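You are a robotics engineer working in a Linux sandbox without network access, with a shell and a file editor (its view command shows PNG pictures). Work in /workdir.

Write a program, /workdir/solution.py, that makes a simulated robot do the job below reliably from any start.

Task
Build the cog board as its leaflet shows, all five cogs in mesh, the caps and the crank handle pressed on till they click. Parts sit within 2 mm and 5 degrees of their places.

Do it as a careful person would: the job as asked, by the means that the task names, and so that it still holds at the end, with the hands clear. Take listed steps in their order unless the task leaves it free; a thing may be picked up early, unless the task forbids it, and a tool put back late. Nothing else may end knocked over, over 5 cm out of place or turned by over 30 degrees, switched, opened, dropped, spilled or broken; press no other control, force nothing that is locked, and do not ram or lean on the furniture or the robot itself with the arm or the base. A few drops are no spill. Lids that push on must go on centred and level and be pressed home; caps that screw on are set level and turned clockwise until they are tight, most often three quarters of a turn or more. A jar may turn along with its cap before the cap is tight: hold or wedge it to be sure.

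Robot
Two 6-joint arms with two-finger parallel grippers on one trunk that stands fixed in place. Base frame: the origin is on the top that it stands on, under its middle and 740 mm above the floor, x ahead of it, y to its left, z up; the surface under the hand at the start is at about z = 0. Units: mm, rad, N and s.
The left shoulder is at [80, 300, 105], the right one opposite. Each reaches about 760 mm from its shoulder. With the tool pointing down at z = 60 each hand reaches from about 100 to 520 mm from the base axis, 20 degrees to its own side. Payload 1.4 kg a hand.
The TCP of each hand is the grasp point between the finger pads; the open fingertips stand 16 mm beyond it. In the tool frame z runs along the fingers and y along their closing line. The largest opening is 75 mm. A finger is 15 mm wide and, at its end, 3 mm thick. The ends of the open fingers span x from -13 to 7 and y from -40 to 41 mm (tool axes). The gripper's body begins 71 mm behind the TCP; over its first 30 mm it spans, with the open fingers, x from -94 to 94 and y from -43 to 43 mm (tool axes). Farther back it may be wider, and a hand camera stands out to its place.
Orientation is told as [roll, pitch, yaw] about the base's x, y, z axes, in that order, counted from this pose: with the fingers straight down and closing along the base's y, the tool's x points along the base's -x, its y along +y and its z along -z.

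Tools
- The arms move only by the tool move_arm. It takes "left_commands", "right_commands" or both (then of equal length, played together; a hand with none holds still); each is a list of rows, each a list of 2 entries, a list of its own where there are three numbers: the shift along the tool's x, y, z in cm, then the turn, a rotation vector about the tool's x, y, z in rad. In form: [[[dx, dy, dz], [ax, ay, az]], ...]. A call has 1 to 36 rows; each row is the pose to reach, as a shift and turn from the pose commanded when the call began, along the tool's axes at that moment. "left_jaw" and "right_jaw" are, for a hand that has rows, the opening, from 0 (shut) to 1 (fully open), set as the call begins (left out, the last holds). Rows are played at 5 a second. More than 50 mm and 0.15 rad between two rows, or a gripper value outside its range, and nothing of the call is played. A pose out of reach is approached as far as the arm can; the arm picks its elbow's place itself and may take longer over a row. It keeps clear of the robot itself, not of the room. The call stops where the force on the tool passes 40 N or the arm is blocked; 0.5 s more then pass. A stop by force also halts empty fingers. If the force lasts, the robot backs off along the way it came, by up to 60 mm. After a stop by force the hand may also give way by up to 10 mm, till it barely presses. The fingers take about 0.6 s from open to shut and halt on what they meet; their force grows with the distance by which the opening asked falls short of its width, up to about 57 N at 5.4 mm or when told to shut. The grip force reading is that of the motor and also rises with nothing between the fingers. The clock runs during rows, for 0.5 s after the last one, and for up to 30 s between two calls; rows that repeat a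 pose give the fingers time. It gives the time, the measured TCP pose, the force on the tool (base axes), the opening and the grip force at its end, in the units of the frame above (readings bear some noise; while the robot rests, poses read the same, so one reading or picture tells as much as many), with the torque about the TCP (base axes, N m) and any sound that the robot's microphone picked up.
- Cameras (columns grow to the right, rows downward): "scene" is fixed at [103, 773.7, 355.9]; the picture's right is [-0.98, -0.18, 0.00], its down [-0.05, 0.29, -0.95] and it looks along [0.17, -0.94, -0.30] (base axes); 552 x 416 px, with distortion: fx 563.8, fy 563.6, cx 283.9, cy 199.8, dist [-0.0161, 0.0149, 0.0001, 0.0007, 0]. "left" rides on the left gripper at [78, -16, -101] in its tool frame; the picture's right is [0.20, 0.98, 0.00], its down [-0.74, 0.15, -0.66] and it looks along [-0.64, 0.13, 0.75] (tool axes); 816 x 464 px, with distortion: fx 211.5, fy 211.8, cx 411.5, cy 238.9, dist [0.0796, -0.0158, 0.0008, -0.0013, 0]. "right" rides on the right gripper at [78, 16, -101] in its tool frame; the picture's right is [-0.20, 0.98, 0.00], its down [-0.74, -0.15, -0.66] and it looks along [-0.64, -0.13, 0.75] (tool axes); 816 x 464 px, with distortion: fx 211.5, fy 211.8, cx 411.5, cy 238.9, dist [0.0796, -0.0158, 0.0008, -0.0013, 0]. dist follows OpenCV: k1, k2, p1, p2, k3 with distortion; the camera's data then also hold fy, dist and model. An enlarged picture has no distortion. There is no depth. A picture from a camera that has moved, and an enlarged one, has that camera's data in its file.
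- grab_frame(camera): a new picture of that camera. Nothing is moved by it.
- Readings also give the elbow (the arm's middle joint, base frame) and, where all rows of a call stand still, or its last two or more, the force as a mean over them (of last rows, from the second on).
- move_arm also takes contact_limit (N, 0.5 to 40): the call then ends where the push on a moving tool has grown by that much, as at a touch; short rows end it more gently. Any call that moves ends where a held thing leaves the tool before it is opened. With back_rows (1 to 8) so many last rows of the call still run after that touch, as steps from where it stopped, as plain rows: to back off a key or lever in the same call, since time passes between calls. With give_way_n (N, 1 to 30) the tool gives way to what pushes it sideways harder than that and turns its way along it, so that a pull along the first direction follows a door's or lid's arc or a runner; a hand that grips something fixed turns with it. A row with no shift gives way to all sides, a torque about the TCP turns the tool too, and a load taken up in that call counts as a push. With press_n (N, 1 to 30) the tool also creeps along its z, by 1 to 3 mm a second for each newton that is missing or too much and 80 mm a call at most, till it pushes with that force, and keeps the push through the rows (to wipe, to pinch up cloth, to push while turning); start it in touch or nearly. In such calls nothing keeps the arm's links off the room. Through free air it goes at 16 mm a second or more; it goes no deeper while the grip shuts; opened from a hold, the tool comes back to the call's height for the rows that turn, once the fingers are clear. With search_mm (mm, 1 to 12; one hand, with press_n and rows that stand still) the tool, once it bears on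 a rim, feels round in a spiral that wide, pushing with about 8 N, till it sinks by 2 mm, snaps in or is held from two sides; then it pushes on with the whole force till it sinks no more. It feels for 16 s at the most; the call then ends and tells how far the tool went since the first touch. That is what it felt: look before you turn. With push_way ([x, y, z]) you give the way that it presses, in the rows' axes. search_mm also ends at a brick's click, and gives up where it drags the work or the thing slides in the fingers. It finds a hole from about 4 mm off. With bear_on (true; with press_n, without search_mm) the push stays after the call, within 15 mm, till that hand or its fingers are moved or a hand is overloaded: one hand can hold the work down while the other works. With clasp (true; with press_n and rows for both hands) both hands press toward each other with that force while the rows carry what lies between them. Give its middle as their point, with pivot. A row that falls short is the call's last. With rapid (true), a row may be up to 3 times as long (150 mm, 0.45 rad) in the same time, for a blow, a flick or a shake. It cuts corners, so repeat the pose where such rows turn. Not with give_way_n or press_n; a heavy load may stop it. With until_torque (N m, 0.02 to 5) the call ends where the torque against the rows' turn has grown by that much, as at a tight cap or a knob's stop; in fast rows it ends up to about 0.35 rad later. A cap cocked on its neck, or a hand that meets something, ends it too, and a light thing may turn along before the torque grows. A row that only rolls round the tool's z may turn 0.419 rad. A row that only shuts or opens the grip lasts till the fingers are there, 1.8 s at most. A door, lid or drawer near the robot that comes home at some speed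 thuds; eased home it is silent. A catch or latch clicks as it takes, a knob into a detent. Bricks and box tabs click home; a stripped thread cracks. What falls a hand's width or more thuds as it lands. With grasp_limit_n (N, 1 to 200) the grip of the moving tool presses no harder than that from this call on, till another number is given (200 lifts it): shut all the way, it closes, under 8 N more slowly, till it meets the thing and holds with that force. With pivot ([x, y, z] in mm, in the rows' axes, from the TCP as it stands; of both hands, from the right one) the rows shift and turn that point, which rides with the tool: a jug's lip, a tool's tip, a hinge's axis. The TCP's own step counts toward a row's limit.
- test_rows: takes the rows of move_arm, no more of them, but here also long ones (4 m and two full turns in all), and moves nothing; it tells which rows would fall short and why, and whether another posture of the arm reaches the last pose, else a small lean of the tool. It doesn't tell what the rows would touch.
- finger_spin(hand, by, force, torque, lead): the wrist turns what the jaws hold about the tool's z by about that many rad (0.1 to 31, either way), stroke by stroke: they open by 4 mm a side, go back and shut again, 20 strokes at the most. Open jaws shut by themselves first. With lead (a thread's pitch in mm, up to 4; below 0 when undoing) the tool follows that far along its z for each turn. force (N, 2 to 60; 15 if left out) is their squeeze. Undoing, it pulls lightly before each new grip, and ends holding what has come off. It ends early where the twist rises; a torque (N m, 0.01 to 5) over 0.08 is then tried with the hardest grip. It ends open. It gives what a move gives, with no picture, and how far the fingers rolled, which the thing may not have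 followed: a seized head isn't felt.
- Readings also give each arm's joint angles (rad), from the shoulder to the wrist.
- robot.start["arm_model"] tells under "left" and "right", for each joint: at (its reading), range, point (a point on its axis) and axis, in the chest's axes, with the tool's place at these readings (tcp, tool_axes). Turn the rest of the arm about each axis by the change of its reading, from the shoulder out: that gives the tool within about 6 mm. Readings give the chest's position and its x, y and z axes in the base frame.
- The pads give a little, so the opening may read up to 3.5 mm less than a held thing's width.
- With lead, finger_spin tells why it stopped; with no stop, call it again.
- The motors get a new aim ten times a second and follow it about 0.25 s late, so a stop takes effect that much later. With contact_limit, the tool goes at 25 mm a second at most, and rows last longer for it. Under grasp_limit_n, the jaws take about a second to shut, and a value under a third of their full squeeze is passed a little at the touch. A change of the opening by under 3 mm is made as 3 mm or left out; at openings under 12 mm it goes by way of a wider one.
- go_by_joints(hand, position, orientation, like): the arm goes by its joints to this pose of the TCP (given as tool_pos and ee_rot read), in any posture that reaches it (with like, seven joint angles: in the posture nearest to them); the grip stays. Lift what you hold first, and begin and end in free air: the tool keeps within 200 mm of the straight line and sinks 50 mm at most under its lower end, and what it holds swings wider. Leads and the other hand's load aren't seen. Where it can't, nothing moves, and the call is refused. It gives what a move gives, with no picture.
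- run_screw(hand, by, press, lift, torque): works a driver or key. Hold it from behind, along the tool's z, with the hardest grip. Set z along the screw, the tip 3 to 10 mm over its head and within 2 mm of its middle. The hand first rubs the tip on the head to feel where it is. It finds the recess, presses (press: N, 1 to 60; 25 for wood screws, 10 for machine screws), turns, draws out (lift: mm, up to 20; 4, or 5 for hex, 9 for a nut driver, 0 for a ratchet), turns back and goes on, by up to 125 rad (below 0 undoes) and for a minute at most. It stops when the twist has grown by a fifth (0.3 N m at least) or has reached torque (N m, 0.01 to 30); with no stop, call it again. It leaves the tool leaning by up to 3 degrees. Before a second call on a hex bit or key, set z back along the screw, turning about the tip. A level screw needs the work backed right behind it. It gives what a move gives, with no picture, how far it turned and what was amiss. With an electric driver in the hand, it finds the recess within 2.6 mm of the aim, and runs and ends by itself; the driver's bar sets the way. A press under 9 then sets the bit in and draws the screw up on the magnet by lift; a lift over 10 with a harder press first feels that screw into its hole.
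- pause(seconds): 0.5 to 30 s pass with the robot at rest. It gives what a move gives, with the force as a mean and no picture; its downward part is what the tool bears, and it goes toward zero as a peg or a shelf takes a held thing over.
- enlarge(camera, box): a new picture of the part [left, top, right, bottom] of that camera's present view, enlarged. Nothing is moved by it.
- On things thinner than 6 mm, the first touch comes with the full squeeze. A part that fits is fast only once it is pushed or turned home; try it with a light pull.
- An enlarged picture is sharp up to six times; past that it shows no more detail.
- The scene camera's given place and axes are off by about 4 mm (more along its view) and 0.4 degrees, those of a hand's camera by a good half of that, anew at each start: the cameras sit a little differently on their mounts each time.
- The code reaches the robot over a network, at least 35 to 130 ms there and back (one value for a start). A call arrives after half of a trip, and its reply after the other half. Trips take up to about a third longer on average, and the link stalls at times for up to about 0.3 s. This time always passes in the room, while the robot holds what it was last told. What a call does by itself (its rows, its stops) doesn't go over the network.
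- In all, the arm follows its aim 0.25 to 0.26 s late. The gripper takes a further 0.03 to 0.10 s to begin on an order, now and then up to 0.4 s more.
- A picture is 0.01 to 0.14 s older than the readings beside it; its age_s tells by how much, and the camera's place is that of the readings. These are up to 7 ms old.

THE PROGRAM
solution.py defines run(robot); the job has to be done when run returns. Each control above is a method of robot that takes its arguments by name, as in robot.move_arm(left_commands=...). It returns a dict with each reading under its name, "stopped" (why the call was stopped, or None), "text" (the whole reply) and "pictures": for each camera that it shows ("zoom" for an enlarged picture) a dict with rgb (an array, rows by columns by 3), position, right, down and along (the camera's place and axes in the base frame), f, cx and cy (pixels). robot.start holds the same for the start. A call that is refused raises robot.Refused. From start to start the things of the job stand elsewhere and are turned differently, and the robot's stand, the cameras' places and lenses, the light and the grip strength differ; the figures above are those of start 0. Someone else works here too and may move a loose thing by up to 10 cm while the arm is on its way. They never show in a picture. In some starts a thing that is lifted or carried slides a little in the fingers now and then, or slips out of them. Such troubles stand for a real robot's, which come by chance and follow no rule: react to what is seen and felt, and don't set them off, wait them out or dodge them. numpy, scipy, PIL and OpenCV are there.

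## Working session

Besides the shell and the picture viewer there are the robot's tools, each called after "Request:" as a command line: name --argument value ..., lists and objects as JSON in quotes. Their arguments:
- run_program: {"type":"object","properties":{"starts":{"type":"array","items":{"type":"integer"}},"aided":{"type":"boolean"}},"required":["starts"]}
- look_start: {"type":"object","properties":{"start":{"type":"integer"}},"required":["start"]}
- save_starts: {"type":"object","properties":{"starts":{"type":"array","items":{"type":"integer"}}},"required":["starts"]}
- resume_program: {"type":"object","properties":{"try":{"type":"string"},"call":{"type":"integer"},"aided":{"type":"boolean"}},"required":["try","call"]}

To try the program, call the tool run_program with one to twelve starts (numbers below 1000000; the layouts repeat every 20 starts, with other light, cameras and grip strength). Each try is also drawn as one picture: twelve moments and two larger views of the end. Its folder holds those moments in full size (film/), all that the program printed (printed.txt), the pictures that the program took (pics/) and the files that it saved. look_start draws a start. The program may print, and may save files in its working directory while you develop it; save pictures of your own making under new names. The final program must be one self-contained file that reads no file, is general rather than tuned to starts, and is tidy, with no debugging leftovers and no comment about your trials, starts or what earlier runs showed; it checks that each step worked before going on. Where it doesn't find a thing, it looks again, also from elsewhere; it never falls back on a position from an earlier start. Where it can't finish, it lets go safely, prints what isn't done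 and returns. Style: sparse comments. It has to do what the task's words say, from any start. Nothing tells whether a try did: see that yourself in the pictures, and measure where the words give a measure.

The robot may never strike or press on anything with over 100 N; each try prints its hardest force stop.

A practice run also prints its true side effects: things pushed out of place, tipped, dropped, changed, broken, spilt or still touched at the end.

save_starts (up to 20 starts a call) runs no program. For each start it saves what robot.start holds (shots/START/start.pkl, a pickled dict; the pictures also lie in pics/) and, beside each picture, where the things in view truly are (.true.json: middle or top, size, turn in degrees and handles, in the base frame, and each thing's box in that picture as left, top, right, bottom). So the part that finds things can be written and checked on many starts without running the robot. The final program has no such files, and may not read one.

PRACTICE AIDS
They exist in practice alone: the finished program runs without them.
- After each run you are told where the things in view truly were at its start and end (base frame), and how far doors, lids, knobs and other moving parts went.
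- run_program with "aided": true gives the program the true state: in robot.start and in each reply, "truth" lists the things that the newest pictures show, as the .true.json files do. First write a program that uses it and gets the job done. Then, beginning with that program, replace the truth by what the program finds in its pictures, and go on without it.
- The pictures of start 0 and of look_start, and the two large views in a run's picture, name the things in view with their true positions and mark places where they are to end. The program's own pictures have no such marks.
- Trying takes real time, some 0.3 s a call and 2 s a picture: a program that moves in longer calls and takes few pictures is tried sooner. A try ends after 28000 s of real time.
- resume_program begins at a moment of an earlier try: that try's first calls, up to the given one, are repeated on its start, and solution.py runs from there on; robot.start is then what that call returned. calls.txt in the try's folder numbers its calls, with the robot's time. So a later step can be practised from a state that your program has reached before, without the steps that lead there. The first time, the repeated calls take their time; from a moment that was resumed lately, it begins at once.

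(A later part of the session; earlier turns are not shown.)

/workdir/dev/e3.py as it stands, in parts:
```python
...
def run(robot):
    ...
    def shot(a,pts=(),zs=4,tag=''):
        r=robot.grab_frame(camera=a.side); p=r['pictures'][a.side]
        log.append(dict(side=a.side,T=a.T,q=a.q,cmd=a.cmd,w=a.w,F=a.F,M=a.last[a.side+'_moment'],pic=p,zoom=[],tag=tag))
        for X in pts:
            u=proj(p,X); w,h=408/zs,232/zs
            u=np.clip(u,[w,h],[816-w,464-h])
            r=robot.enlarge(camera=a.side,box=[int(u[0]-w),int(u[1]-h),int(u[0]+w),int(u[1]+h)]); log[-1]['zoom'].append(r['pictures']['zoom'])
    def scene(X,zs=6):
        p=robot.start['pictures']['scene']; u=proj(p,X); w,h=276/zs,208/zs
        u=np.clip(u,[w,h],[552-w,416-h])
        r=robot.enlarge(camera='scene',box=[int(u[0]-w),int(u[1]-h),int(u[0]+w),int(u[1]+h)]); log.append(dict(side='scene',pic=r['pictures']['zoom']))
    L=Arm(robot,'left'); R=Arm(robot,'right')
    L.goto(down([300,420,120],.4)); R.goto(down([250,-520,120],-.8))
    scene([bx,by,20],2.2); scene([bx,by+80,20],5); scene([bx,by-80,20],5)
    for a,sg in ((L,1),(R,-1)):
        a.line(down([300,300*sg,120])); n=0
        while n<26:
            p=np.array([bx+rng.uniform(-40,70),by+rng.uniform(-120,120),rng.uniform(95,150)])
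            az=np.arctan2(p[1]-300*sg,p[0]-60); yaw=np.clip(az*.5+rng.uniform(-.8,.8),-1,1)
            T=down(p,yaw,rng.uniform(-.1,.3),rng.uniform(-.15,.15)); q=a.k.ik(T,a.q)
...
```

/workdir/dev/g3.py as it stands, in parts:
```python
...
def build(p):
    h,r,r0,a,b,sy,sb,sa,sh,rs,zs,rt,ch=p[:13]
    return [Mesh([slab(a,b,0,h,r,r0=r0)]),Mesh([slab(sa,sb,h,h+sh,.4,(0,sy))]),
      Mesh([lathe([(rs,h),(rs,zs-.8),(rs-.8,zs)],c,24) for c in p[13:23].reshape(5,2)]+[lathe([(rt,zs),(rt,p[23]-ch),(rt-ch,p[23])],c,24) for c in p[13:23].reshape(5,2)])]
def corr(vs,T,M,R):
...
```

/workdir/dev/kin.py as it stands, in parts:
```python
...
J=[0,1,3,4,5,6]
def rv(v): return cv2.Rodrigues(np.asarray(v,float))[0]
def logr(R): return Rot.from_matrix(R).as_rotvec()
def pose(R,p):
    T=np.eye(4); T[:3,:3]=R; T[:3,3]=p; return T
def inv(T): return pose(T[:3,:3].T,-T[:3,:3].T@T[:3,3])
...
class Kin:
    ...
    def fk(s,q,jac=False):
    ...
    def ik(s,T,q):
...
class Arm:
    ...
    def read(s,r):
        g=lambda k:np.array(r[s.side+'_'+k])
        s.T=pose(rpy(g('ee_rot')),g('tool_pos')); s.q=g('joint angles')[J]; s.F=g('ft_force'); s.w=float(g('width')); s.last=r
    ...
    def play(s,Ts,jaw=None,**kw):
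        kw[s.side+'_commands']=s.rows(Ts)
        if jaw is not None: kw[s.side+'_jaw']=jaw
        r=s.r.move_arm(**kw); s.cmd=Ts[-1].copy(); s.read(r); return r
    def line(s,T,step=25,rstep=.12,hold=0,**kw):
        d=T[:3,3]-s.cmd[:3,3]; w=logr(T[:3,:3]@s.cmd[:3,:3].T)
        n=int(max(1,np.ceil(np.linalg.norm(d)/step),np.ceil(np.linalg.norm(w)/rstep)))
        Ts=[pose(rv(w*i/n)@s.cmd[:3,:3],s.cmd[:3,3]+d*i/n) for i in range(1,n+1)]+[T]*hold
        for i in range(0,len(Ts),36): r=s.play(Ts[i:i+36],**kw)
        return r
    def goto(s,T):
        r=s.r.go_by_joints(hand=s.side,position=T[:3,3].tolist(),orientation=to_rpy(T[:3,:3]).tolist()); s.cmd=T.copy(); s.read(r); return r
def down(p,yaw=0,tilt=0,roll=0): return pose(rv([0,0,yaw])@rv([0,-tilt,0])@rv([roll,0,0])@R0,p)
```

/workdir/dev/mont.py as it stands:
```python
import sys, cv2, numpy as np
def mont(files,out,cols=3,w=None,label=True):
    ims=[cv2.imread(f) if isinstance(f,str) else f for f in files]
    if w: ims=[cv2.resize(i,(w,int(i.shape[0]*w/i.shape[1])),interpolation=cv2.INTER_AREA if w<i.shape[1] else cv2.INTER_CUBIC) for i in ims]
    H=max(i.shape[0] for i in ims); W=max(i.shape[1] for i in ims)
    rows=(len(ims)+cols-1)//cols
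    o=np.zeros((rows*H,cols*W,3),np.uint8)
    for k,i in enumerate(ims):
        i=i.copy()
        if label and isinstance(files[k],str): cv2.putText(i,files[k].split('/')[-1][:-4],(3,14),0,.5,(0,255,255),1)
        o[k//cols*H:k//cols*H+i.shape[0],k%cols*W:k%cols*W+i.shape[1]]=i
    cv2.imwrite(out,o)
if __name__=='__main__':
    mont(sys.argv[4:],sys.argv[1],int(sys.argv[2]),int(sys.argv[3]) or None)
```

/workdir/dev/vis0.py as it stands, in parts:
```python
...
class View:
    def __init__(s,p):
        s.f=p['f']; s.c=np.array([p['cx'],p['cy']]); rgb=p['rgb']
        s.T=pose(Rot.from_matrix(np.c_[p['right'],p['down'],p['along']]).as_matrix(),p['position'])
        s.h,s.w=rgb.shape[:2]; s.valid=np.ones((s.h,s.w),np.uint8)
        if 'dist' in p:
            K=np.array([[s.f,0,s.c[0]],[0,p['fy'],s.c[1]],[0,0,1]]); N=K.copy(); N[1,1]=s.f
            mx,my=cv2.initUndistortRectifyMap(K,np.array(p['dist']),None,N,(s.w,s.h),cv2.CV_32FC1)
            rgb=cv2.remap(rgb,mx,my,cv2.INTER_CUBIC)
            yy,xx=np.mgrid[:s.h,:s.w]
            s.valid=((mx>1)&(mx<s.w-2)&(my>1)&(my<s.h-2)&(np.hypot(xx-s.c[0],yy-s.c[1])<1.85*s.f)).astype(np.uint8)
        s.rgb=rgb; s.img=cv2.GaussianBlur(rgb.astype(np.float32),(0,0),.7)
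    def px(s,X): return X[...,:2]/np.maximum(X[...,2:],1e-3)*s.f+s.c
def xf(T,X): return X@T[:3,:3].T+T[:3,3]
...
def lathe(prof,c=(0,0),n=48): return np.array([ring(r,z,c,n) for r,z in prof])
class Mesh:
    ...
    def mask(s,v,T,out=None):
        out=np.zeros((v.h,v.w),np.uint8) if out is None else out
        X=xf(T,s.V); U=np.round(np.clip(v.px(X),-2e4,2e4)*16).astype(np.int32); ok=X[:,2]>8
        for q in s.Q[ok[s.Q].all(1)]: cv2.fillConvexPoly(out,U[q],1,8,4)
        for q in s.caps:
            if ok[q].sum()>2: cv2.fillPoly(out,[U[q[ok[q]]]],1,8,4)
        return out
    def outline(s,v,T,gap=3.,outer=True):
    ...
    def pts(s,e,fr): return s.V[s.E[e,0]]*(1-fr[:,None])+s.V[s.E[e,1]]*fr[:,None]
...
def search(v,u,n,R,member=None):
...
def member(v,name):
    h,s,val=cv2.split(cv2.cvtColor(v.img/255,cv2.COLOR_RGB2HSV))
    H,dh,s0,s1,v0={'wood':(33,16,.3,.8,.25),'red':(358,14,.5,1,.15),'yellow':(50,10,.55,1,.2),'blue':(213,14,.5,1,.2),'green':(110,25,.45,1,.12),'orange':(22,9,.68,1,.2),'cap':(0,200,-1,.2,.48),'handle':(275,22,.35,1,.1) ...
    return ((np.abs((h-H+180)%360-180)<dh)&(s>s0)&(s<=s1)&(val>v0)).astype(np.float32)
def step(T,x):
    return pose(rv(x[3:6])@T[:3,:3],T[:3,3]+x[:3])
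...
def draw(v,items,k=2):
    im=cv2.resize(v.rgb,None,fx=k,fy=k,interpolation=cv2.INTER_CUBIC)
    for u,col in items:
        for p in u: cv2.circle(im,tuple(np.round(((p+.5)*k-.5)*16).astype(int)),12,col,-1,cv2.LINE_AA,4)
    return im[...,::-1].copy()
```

```bash
cd /workdir/dev; cat > g4.py <<'E'
from vis0 import *
from scipy.optimize import least_squares
np.set_printoptions(precision=2,suppress=True,linewidth=200)
for s in (6,13):
  log=pickle.load(open(f'log6_{s}.pkl','rb')); st=pickle.load(open(f'../shots/{s}/start.pkl','rb'))
  B=pose(np.eye(3),[290,-30,0]) if s==13 else pose(rv([0,0,np.radians(8)]),[224,-18,0])
  for side in ('left','right'):
    k=Kin(st,side); L=[l for l in log if l['side']==side and l['sc']>280]
    for l in L:
        p=l['pic']; l['Tc']=pose(Rot.from_matrix(np.c_[p['right'],p['down'],p['along']]).as_matrix(),p['position'])
        l['q']=k.ik(l['T'],l['q']); l['qc']=k.ik(l['cmd'],l['q']); l['J']=k.fk(l['q'],True)[1]
        l['C']=np.linalg.inv(l['H']/.15**2*0.05); l['W']=np.linalg.cholesky(np.linalg.inv(l['C']+np.diag([.2**2]*3+[.001**2]*3))).T
    def grav(l):
        q=l['q']; J=l['J']; T=l['T']; out=np.zeros(6)
        com=T[:3,:3]@[-40,0,-120]
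        out=(J[2]+np.cross(J[3:].T,com)[:,2])/300
        return out
    def res(x,use,raw=False):
        o=[]
        for l in L:
            dq=x[:6]+use[0]*x[12:18]*np.clip((l['qc']-l['q'])/[.004,.012,.01,.008,.008,.008],-1,1)+use[1]*x[18:24]*grav(l)+use[2]*x[30:36]*(l['q']-L[0]['q'])
            T=k.fk(l['q']+dq)@pose(rv(x[9:12]),x[6:9]*100)@inv(l['T'])@l['Tc']
            P=inv(T)@B@pose(rv(x[27:30]),x[24:27]*100)
            e=np.r_[l['Tb'][:3,3]-P[:3,3],logr(l['Tb'][:3,:3]@P[:3,:3].T)]
            if raw:
                D=inv(l['T'])@l['Tc']; Tt=inv(l['Tb'])@inv(D); Tp=inv(P)@inv(D); o.append(np.r_[Tt[:3,3]-Tp[:3,3],np.degrees(logr(Tt[:3,:3]@Tp[:3,:3].T))])
            else: o.append(l['W']@e)
        if raw: return np.array(o)
        return np.r_[np.concatenate(o),x/np.r_[[.05]*6,[.1]*3,[.06]*3,[.02]*6,[.03]*6,[.01]*3,[.003,.003,.01],[.03]*6]]
    print('==',s,side,len(L))
    for use in ((0,0,0),(1,0,0),(1,1,0),(1,1,1)):
        r=least_squares(res,np.zeros(36),args=(use,),loss='soft_l1'); x=r.x
        print(use,'cost %.0f'%r.cost,'mad',1.48*np.median(np.abs(res(x,use,True)),0))
        if use in((1,1,0),): print('   off',np.degrees(x[:6]),'tool',x[6:9]*100,np.degrees(x[9:12]),'\n   play',x[12:18]*1e3,'grav',x[18:24]*1e3,'B',x[24:27]*100,np.degrees(x[27:30]))
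        if use[2]: print('   scale',x[30:36]*100)
E
time python3 g4.py
```

```text
== 6 left 28
(0, 0, 0) cost 294 mad [0.49 0.55 0.27 0.1  0.15 0.15]
(1, 0, 0) cost 225 mad [0.43 0.49 0.29 0.1  0.06 0.09]
(1, 1, 0) cost 216 mad [0.48 0.4  0.22 0.13 0.05 0.09]
   off [ 2.19 -0.22  1.08 -3.58  0.12  1.66] tool [-1.21 -1.4   1.46] [ 0.51  0.08 -2.36] 
   play [-2.26 -0.68 -0.37 -0.69 -1.84 -1.46] grav [ -0.    -7.4   16.34 -35.67 -24.25   1.86] B [  0.84 -10.79   0.73] [-0.14  1.26 -1.96]
(1, 1, 1) cost 212 mad [0.51 0.4  0.22 0.13 0.06 0.09]
   scale [ 0.03  1.14 -0.53 -1.47 -0.93 -0.24]
== 6 right 25
(0, 0, 0) cost 223 mad [0.53 0.65 0.38 0.12 0.16 0.24]
(1, 0, 0) cost 118 mad [0.25 0.56 0.15 0.1  0.14 0.05]
(1, 1, 0) cost 99 mad [0.28 0.5  0.33 0.08 0.08 0.07]
   off [ 1.12 -1.41  1.02 -1.7   1.46 -1.03] tool [ 1.53  0.87 -1.76] [ 0.07 -0.43 -1.64] 
   play [-2.85 -1.04 -0.34 -0.88 -1.48 -1.78] grav [  0.   -11.87   2.25 -48.39 -50.01  -2.05] B [-0.13 -0.76  1.6 ] [0.73 0.05 0.8 ]
(1, 1, 1) cost 95 mad [0.19 0.47 0.23 0.07 0.08 0.07]
   scale [-0.14  0.21 -0.68 -0.12 -0.97  0.05]
== 13 left 33
(0, 0, 0) cost 268 mad [0.71 0.46 0.63 0.1  0.16 0.14]
(1, 0, 0) cost 152 mad [0.47 0.44 0.21 0.15 0.06 0.08]
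(1, 1, 0) cost 140 mad [0.38 0.38 0.22 0.14 0.08 0.08]
   off [-0.52  0.    0.25  0.42 -0.81 -2.24] tool [-2.99  4.38 -0.28] [0.2  0.01 2.81] 
   play [-2.6  -1.26 -0.44 -1.37 -1.63 -1.4 ] grav [  0.    -9.21  -0.6  -22.53 -36.11  -4.44] B [-1.88  3.16  0.86] [-0.17  1.29  0.5 ]
(1, 1, 1) cost 134 mad [0.4  0.35 0.2  0.13 0.07 0.07]
   scale [-0.56  0.49  0.16 -0.21 -0.88  0.01]
== 13 right 30
(0, 0, 0) cost 286 mad [0.49 1.08 0.58 0.13 0.15 0.17]
(1, 0, 0) cost 167 mad [0.42 0.7  0.25 0.14 0.12 0.09]
(1, 1, 0) cost 161 mad [0.33 0.73 0.19 0.16 0.11 0.08]
   off [ 1.09 -0.69  0.44  1.84  4.15 -1.01] tool [-5.    0.51 -0.69] [-0.09  0.29 -1.56] 
   play [-2.76 -1.56 -0.35 -0.43 -1.65 -1.26] grav [ -0.   -10.67  -5.76   2.36 -15.15   0.75] B [-9.21 -6.53  4.85] [-0.01  1.06 -0.34]
(1, 1, 1) cost 153 mad [0.43 0.59 0.2  0.13 0.1  0.11]
   scale [-0.41  0.61 -0.4  -2.06 -0.77  0.09]
real	1m3.089s
user	1m3.092s
sys	0m0.160s
```

```bash
cd /workdir/dev; cat > g5.py <<'E'
from g3 import *
names='h r r0 a b sy sb sa sh rs zs rt ch'.split()
p=np.r_[pickle.load(open('g2.pkl','rb'))[0],0,0,0,0]
G=[]
for s in (6,13):
    log=pickle.load(open(f'log6_{s}.pkl','rb'))
    G.append([[View(l['pic']) for l in log[:3]],log[0]['Tb']])
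    for i,l in enumerate(log[3:]):
        if l['sc']>300 and not l['tag'] and (l['zoom'] or i%2): G.append([[View(l['pic'])]+[View(z) for z in l['zoom']],l['Tb']])
log=pickle.load(open('log5.pkl','rb')); Ts=pickle.load(open('g2.pkl','rb'))[1]
for i,T in zip((10,11,12,13,14),Ts): G.append([[View(log[i]['pic'])]+[View(z) for z in log[i]['zoom']],T])
G.append([[View(log[i]['pic']) for i in (0,2,3,4)],Ts[-1]])
print(len(G))
for vs,T in G:
    for v in vs: v.c0=v.c.copy()
for R in (2,1.5,1,1,.8):
    M=build(p); DD=[corr(vs,T,M,R) for vs,T in G]
    def res(M,D,T,p): return np.concatenate([((v.px(xf(T,M[k].pts(e,fr)))-v.c+v.c0+(p[24:26] if v.f<300 else p[26:28]*v.f/636*(v.f<700))-u)*n).sum(1) for v,k,e,fr,u,n in D])
    for it in range(3):
        Ms=[build(p+1e-3*x) for x in np.eye(len(p))]; Hp=np.eye(len(p))*.05; Hp[4,4]=1e9; Hp[26,26]=Hp[27,27]=1; gp=np.zeros(len(p)); keep=[]; rr=[]
        for D,(vs,T) in zip(DD,G):
            r=res(M,D,T,p); A=np.array([(res(M,D,step(T,1e-4*x),p)-r)/1e-4 for x in np.eye(6)]).T
            Bm=np.array([(res(m,D,T,p+1e-3*x)-r)/1e-3 for m,x in zip(Ms,np.eye(len(p)))]).T
            w=1/(1+(r/(R/3))**2); Hi=np.linalg.inv(A.T@(A*w[:,None])); C=A.T@(Bm*w[:,None]); g=A.T@(w*r)
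            Hp+=Bm.T@(Bm*w[:,None])-C.T@Hi@C; gp+=Bm.T@(w*r)-C.T@Hi@g; keep.append((Hi,C,g)); rr.append(r)
        dp=-np.linalg.solve(Hp,gp); p=p+dp; M=build(p)
        for g_,(Hi,C,g) in zip(G,keep): g_[1]=step(g_[1],-Hi@(g+C@dp))
    for vs,T in G:
        for v in vs: v.c=v.c0+(p[24:26] if v.f<300 else p[26:28]*v.f/636*(v.f<700))
    print(R,np.median(np.abs(np.concatenate(rr))).round(3),p)
print(dict(zip(names,p.round(2).tolist()))); P=p[13:23].reshape(5,2); print(np.linalg.norm(np.diff(P,axis=0),axis=1)); print(np.sqrt(np.diag(np.linalg.inv(Hp))))
pickle.dump((p,[T for _,T in G]),open('g5.pkl','wb'))
E
time python3 g5.py
```

```text
61
2 0.206 [  18.29    2.78    3.41   74.85  165.    152.14    7.45   64.86    3.64    4.97   45.36    3.29    1.44   -8.84   90.67   19.7    36.96   -8.26  -11.28   24.    -63.     -3.98 -111.42   54.84
   -0.21   -0.42    0.42   -0.29]
1.5 0.189 [  18.22    2.68    3.23   74.83  165.    152.19    7.43   64.86    3.67    4.98   45.27    3.3     1.46   -8.82   90.7    19.72   36.94   -8.24  -11.36   24.01  -63.07   -3.95 -111.52   54.79
   -0.25   -0.46    0.33   -0.3 ]
1 0.165 [  18.2     2.63    3.15   74.82  165.    152.22    7.43   64.89    3.69    5.     45.26    3.3     1.46   -8.82   90.73   19.74   36.94   -8.24  -11.41   24.03  -63.12   -3.92 -111.6    54.75
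   -0.25   -0.47    0.26   -0.28]
1 0.16 [  18.17    2.59    3.05   74.82  165.    152.24    7.42   64.88    3.69    5.01   45.27    3.31    1.47   -8.83   90.75   19.75   36.95   -8.24  -11.43   24.03  -63.13   -3.92 -111.63   54.74
   -0.26   -0.48    0.22   -0.28]
0.8 0.148 [  18.13    2.55    2.91   74.81  165.    152.27    7.42   64.89    3.7     5.01   45.24    3.31    1.48   -8.83   90.78   19.75   36.97   -8.24  -11.43   24.05  -63.14   -3.91 -111.66   54.71
   -0.28   -0.49    0.17   -0.23]
{'h': 18.13, 'r': 2.55, 'r0': 2.91, 'a': 74.81, 'b': 165.0, 'sy': 152.27, 'sb': 7.42, 'sa': 64.89, 'sh': 3.7, 'rs': 5.01, 'zs': 45.24, 'rt': 3.31, 'ch': 1.48}
[60.93 55.91 60.96 56.  ]
[0.12 0.1  0.28 0.02 0.   0.05 0.02 0.04 0.04 0.01 0.13 0.01 0.12 0.03 0.04 0.03 0.04 0.03 0.04 0.03 0.04 0.03 0.05 0.15 0.05 0.05 0.14 0.15]
real	0m11.150s
user	0m12.607s
sys	0m0.829s
```

```bash
cd /workdir/dev; sed -i "s/s.c=np.array(\[p\['cx'\],p\['cy'\]\])/s.c=np.array([p['cx'],p['cy']])-.5/" vis0.py; cat > g6.py <<'E'
from vis0 import *
from mont import mont
np.set_printoptions(precision=2,suppress=True,linewidth=200)
log=pickle.load(open('log5.pkl','rb'))
def cog(n,p,pin=False):
    ded,wr,rm,wm,add,wt,h,rh,H,ch=p[:10]; R=2.5*n; P=[]
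    for k in range(n):
        a=2*np.pi*k/n; c,s=np.cos(a),np.sin(a); rr=np.sqrt((R-ded)**2-wr**2)
        for x,y in ((rr,-wr),(R+rm,-wm),(R+add,-wt),(R+add,wt),(R+rm,wm),(rr,wr),((R-ded)*np.cos(np.pi/n),(R-ded)*np.sin(np.pi/n))): P.append((c*x-s*y,s*x+c*y))
    P=np.array(P); L=[np.array([np.c_[P,np.full(len(P),z)] for z in (0,h)]),lathe([(rh,h),(rh,H-ch),(rh-ch,H)])]
    return Mesh(L)
def rev(p): return Mesh([lathe(np.reshape(p,(-1,2)))])
def ba(G,p,fix,Rs):
    for R,free in Rs:
        DD=[]
        for vs,T,name,bd in G:
            m=bd(p); D=[]
            for v in vs:
                e,fr,u,n=m.outline(v,T,2.); d,ok=search(v,u,n,R*(1 if v.f>300 else .5),member(v,name)); D.append((v,e[ok],fr[ok],(u+n*d[:,None])[ok],n[ok]))
            DD.append(D)
        res=lambda m,D,T:np.concatenate([((v.px(xf(T,m.pts(e,fr)))-u)*n).sum(1) for v,e,fr,u,n in D])
        for it in range(4):
            Hp=np.eye(len(p))*(.3 if free else 1e9); Hp[fix,fix]=1e9; gp=np.zeros(len(p)); keep=[]; rr=[]
            for D,(vs,T,name,bd) in zip(DD,G):
                M=bd(p); r=res(M,D,T); A=np.array([(res(M,D,step(T,1e-4*x))-r)/1e-4 for x in np.eye(6)]).T
                Bm=np.array([(res(bd(p+1e-3*x),D,T)-r)/1e-3 for x in np.eye(len(p))]).T
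                w=1/(1+(r/(R/3))**2); Hi=np.linalg.inv(A.T@(A*w[:,None])+np.diag([.01]*3+[3000]*3)*R*R); C=A.T@(Bm*w[:,None]); g=A.T@(w*r)
                Hp+=Bm.T@(Bm*w[:,None])-C.T@Hi@C; gp+=Bm.T@(w*r)-C.T@Hi@g; keep.append((Hi,C,g)); rr.append(r)
            dp=-np.linalg.solve(Hp,gp); p=p+dp
            for g_,(Hi,C,g) in zip(G,keep): g_[1]=step(g_[1],-Hi@(g+C@dp))
    print(p,[np.median(np.abs(r)).round(2) for r in rr])
    for vs,T,name,bd in G: W=vs[0].T@T; print('  ',name,W[:3,3],np.degrees(logr(W[:3,:3])))
    return p
def start(i,name,bd,p,X,n=1):
    l=log[i]; v=View(l['zoom'][0] if 'zoom' in l else l['pic']); m=member(v,name); best=None
    E=np.eye(4) if l['side']=='scene' else (log[6]['Tb']@inv(pose(np.eye(3),[290,-130,0]))@View(log[6]['pic']).T if l['side']=='left' else log[18]['Tb']@inv(pose(np.eye(3),[290,-130,0]))@View(log[18]['pic']).T)
    k,lab,st,cen=cv2.connectedComponentsWithStats(m.astype(np.uint8)); u0=v.px(xf(E@inv(v.T),np.array(X,float))); j=min([j for j in range(1,k) if st[j,4]>800],key=lambda j:np.linalg.norm(cen[j]-u0)); m=lab==j
    for a in np.arange(0,1,1/8 if n>1 else 1)*2*np.pi/n:
        T=E@inv(v.T)@pose(rv([0,0,a]),X)
        for _ in range(2):
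            mm=bd(p).mask(v,T); c=np.argwhere(mm).mean(0)[::-1]; T[:2,3]+=(cen[j]-c)*T[2,3]/v.f
        mm=bd(p).mask(v,T)>0; sc=(mm&m).sum()/(mm|m).sum()
        if best is None or sc>best[0]: best=sc,T
    return [[v],best[1],name,bd]
Rs=[(8,0),(5,0),(4,0),(3,1),(3,1),(2,1),(2,1),(1.5,1),(1.5,1),(1,1)]
p=np.array([6,3.2,0,3,4.5,1.2,12,11,26,.7])
G=[start(i,nm,(lambda p,n=n:cog(n,p)),p,X,n) for i,nm,n,X in ((5,'red',16,[275,150,4]),(6,'red',16,[275,150,4]),(0,'red',16,[275,150,4]),(16,'orange',12,[345,-390,4]),(18,'yellow',8,[255,-380,4]),(3,'orange',12,[345,-390,4]))]
p=ba(G,p,[4,8],Rs); ims=[draw(vs[0],[(bd(p).outline(vs[0],T,2.)[2],(0,255,255))],1) for vs,T,name,bd in G]
capb=lambda p:rev([(p[0],0),(p[0],p[1]),(p[2],p[3])])
p=np.array([10,12,5.5,17.]); G=[start(i,'cap',capb,p,X) for i,X in ((9,[310,237,4]),(1,[310,237,4]),(6,[310,237,4]),(6,[370,237,4]))]
p=ba(G,p,[0],Rs); ims+=[draw(vs[0],[(bd(p).outline(vs[0],T,2.)[2],(255,0,0))],1) for vs,T,name,bd in G]
v=View(log[17]['zoom'][0]); ims.append(v.rgb[...,::-1].copy())
mont([ims[k] for k in (1,4,2,7,6,10)],'m.png',2)
E
time python3 g6.py
```

```text
[ 6.05  3.31  0.33  3.15  4.5   1.09 11.02 11.21 26.    1.19] [np.float64(0.16), np.float64(0.16), np.float64(0.28), np.float64(0.16), np.float64(0.25), np.float64(0.28)]
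   red [274.26 149.06   3.9 ] [-0.94  0.93  6.67]
   red [274.7  149.59   3.37] [-0.94  0.99  6.64]
   red [276.48 150.62   0.55] [-0.22 -0.19  7.08]
   orange [ 339.6  -386.59    3.73] [ 0.28  3.24 -5.26]
   yellow [ 250.68 -374.95    3.97] [ 1.31  3.12 27.09]
   orange [ 348.38 -394.48   -1.45] [ 2.56 -0.31 24.12]
[10.   12.43  6.07 16.43] [np.float64(0.1), np.float64(0.09), np.float64(0.09), np.float64(0.06)]
   cap [308.91 235.85   3.89] [-0.86  0.59 -0.23]
   cap [309.76 242.47   3.53] [-0.78 -0.37  0.37]
   cap [309.31 236.14   2.75] [-1.29  1.45  0.03]
   cap [369.08 235.81   1.66] [-0.8   0.87 -0.51]
real	0m3.172s
user	0m3.361s
sys	0m0.096s
```

View /workdir/dev/m.png

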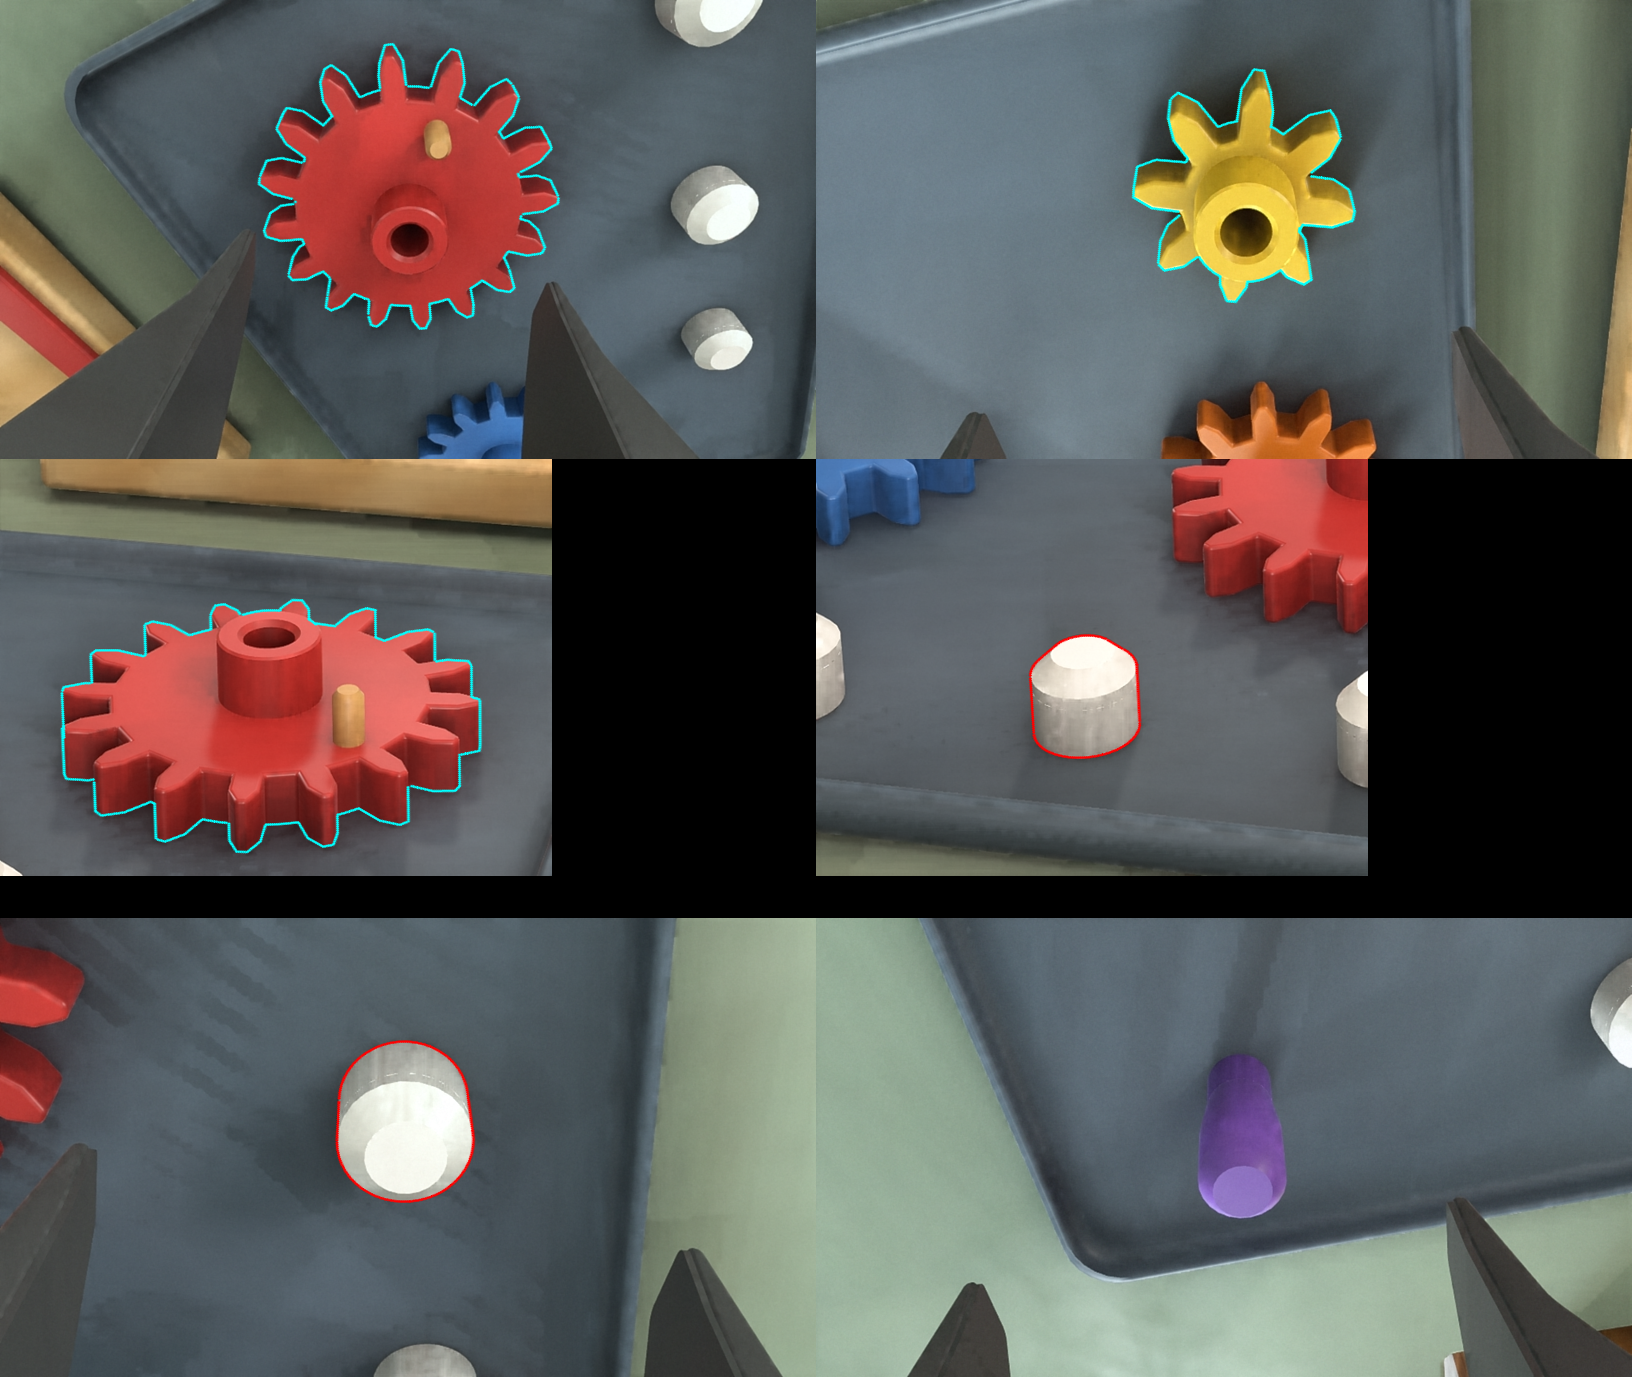

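```bash
cd /workdir; python3 - <<'E'
s=open('dev/e3.py').read()
s=s[:s.index("    L=Arm(robot")]+'''    L=Arm(robot,'left'); R=Arm(robot,'right'); tr={t['name']:t for t in robot.start['truth']}
    a,b,sg=(L,R,1) if by<-100 else (R,L,-1)
    R.goto(down([250,-520,130],-.8))
    scene(tr['purple crank handle']['centre']); scene([bx,by,20],4)
    if sg<0:
        R.line(down([300,-400,120])); R.line(down([bx+30,by-60,110],.6))
    else: L.line(down([bx+10,by+170,110],-.6))
    for yaw in (-.6*sg,0,-1.2*sg):
        a.line(down(a.cmd[:3,3],yaw))
        for jaw in (1,.6,.3,.1) if yaw==-.6*sg else (.3,):
            a.play([a.cmd]*4,jaw=jaw); shot(a,[a.T[:3,3]+a.T[:3,2]*8],3.5); scene(a.T[:3,3]+[0,0,10])
    a.play([a.cmd]*4,jaw=1)
    if sg<0:
        R.line(down([380,-200,120],0)); h=tr['purple crank handle']['centre']; R.line(down([h[0]+20,h[1],110],0)); shot(R,[h],5); R.line(down([h[0]-50,h[1]+40,90],0)); shot(R,[h],6)
    else:
        L.line(down([300,300,120],0)); R.line(down([300,-300,120],0)); R.line(down([380,-130,130],0,.35)); shot(R,[[535,-120,45]],3)
    pickle.dump(log,open('log.pkl','wb'))
'''
open('dev/e4.py','w').write(s)
E
cat dev/kin.py dev/e4.py > solution.py
```

```text
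(no output)
```

Request:
run_program --starts '[0,18]' --aided true

```text
start 0: the program ran to its end; ended at 30 s after 37 calls; force stops 0; side effects: none; picture: runs/007_start0/film.png
truly, at the start (base frame, mm): cog board middle [290.0, -130.0, 29.0], turned -90.0 degrees; red cog middle [275.0, 150.0, 17.0], turned 142.0 degrees; yellow cog middle [255.0, -380.0, 17.0], turned -154.0 degrees; blue cog middle [405.0, 145.0, 17.0], turned 68.0 degrees; green cog middle [99.0, -438.0, 13.0], turned -166.0 degrees; orange cog middle [345.0, -390.0, 17.0], turned -6.0 degrees; white peg cap middle [250.0, 237.0, 13.0], turned -90.0 degrees; white peg cap middle [310.0, 237.0, 13.0], turned -90.0 degrees; white peg cap middle [370.0, 237.0, 13.0], turned -90.0 degrees; white peg cap middle [345.0, -480.0, 13.0], turned -90.0 degrees; white peg cap middle [428.0, -385.0, 13.0], turned -90.0 degrees; purple crank handle middle [428.0, -475.0, 27.0], turned -90.0 degrees; big cog tray middle [340.0, 175.0, 6.0], turned -90.0 degrees; small cog tray middle [340.0, -430.0, 6.0], turned -90.0 degrees; cog board leaflet middle [598.0, -23.0, 133.0], turned -90.0 degrees
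truly, at the end (base frame, mm): cog board middle [290.0, -130.0, 29.0], turned -90.0 degrees; red cog middle [275.0, 150.0, 17.0], turned 142.0 degrees; yellow cog middle [255.0, -380.0, 17.0], turned -154.0 degrees; blue cog middle [405.0, 145.0, 17.0], turned 68.0 degrees; green cog middle [99.0, -438.0, 13.0], turned -166.0 degrees; orange cog middle [345.0, -390.0, 17.0], turned -6.0 degrees; white peg cap middle [250.0, 237.0, 13.0], turned -90.0 degrees; white peg cap middle [310.0, 237.0, 13.0], turned -90.0 degrees; white peg cap middle [370.0, 237.0, 13.0], turned -90.0 degrees; white peg cap middle [345.0, -480.0, 13.0], turned -90.0 degrees; white peg cap middle [428.0, -385.0, 13.0], turned -90.0 degrees; purple crank handle middle [428.0, -475.0, 27.0], turned -90.0 degrees; big cog tray middle [340.0, 175.0, 6.0], turned -90.0 degrees; cog board leaflet middle [598.0, -23.0, 133.0], turned -90.0 degrees; small cog tray middle [340.0, -430.0, 6.0], turned -90.0 degrees

start 18: the program ran to its end; ended at 32 s after 40 calls; force stops 0; side effects: none; picture: runs/007_start18/film.png
truly, at the start (base frame, mm): cog board middle [240.0, 20.0, 29.0], turned -90.0 degrees; red cog middle [225.0, 300.0, 17.0], turned 142.0 degrees; yellow cog middle [210.0, -244.0, 17.0], turned -154.0 degrees; blue cog middle [355.0, 295.0, 17.0], turned 68.0 degrees; green cog middle [228.0, -348.0, 17.0], turned 158.0 degrees; orange cog middle [300.0, -254.0, 17.0], turned -6.0 degrees; white peg cap middle [200.0, 387.0, 13.0], turned -90.0 degrees; white peg cap middle [260.0, 387.0, 13.0], turned -90.0 degrees; white peg cap middle [320.0, 387.0, 13.0], turned -90.0 degrees; white peg cap middle [300.0, -344.0, 13.0], turned -90.0 degrees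; white peg cap middle [383.0, -248.0, 13.0], turned -90.0 degrees; purple crank handle middle [383.0, -338.0, 27.0], turned -90.0 degrees; small cog tray middle [295.0, -294.0, 6.0], turned -90.0 degrees; big cog tray middle [290.0, 325.0, 6.0], turned -90.0 degrees; cog board leaflet middle [555.0, 132.0, 133.0], turned -88.0 degrees
truly, at the end (base frame, mm): cog board middle [240.0, 20.0, 29.0], turned -90.0 degrees; red cog middle [225.0, 300.0, 17.0], turned 142.0 degrees; yellow cog middle [210.0, -244.0, 17.0], turned -154.0 degrees; blue cog middle [355.0, 295.0, 17.0], turned 68.0 degrees; green cog middle [228.0, -348.0, 17.0], turned 158.0 degrees; orange cog middle [300.0, -254.0, 17.0], turned -6.0 degrees; white peg cap middle [200.0, 387.0, 13.0], turned -90.0 degrees; white peg cap middle [260.0, 387.0, 13.0], turned -90.0 degrees; white peg cap middle [320.0, 387.0, 13.0], turned -90.0 degrees; white peg cap middle [300.0, -344.0, 13.0], turned -90.0 degrees; white peg cap middle [383.0, -248.0, 13.0], turned -90.0 degrees; purple crank handle middle [383.0, -338.0, 27.0], turned -90.0 degrees; small cog tray middle [295.0, -294.0, 6.0], turned -90.0 degrees; big cog tray middle [290.0, 325.0, 6.0], turned -90.0 degrees; cog board leaflet middle [555.0, 132.0, 133.0], turned -88.0 degrees
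```

```bash
cd /workdir/dev; cat > t.py <<'E'
from vis0 import *
from mont import mont
a=pickle.load(open('../runs/007_start0/log.pkl','rb')); b=pickle.load(open('../runs/007_start18/log.pkl','rb'))
g=lambda p:((p['rgb'][...,::-1]/255.)**.7*255).astype(np.uint8)
mont([g(x) for x in (b[0]['pic'],a[7]['pic'],a[11]['pic'],a[13]['pic'],b[7]['pic'],b[13]['pic'])],'m.png',3)
mont([g(x) for x in (a[6]['zoom'][0],b[6]['zoom'][0],a[-1]['zoom'][0],b[-1]['zoom'][0])],'m2.png',2)
E
python3 t.py
```

```text
(no output)
```

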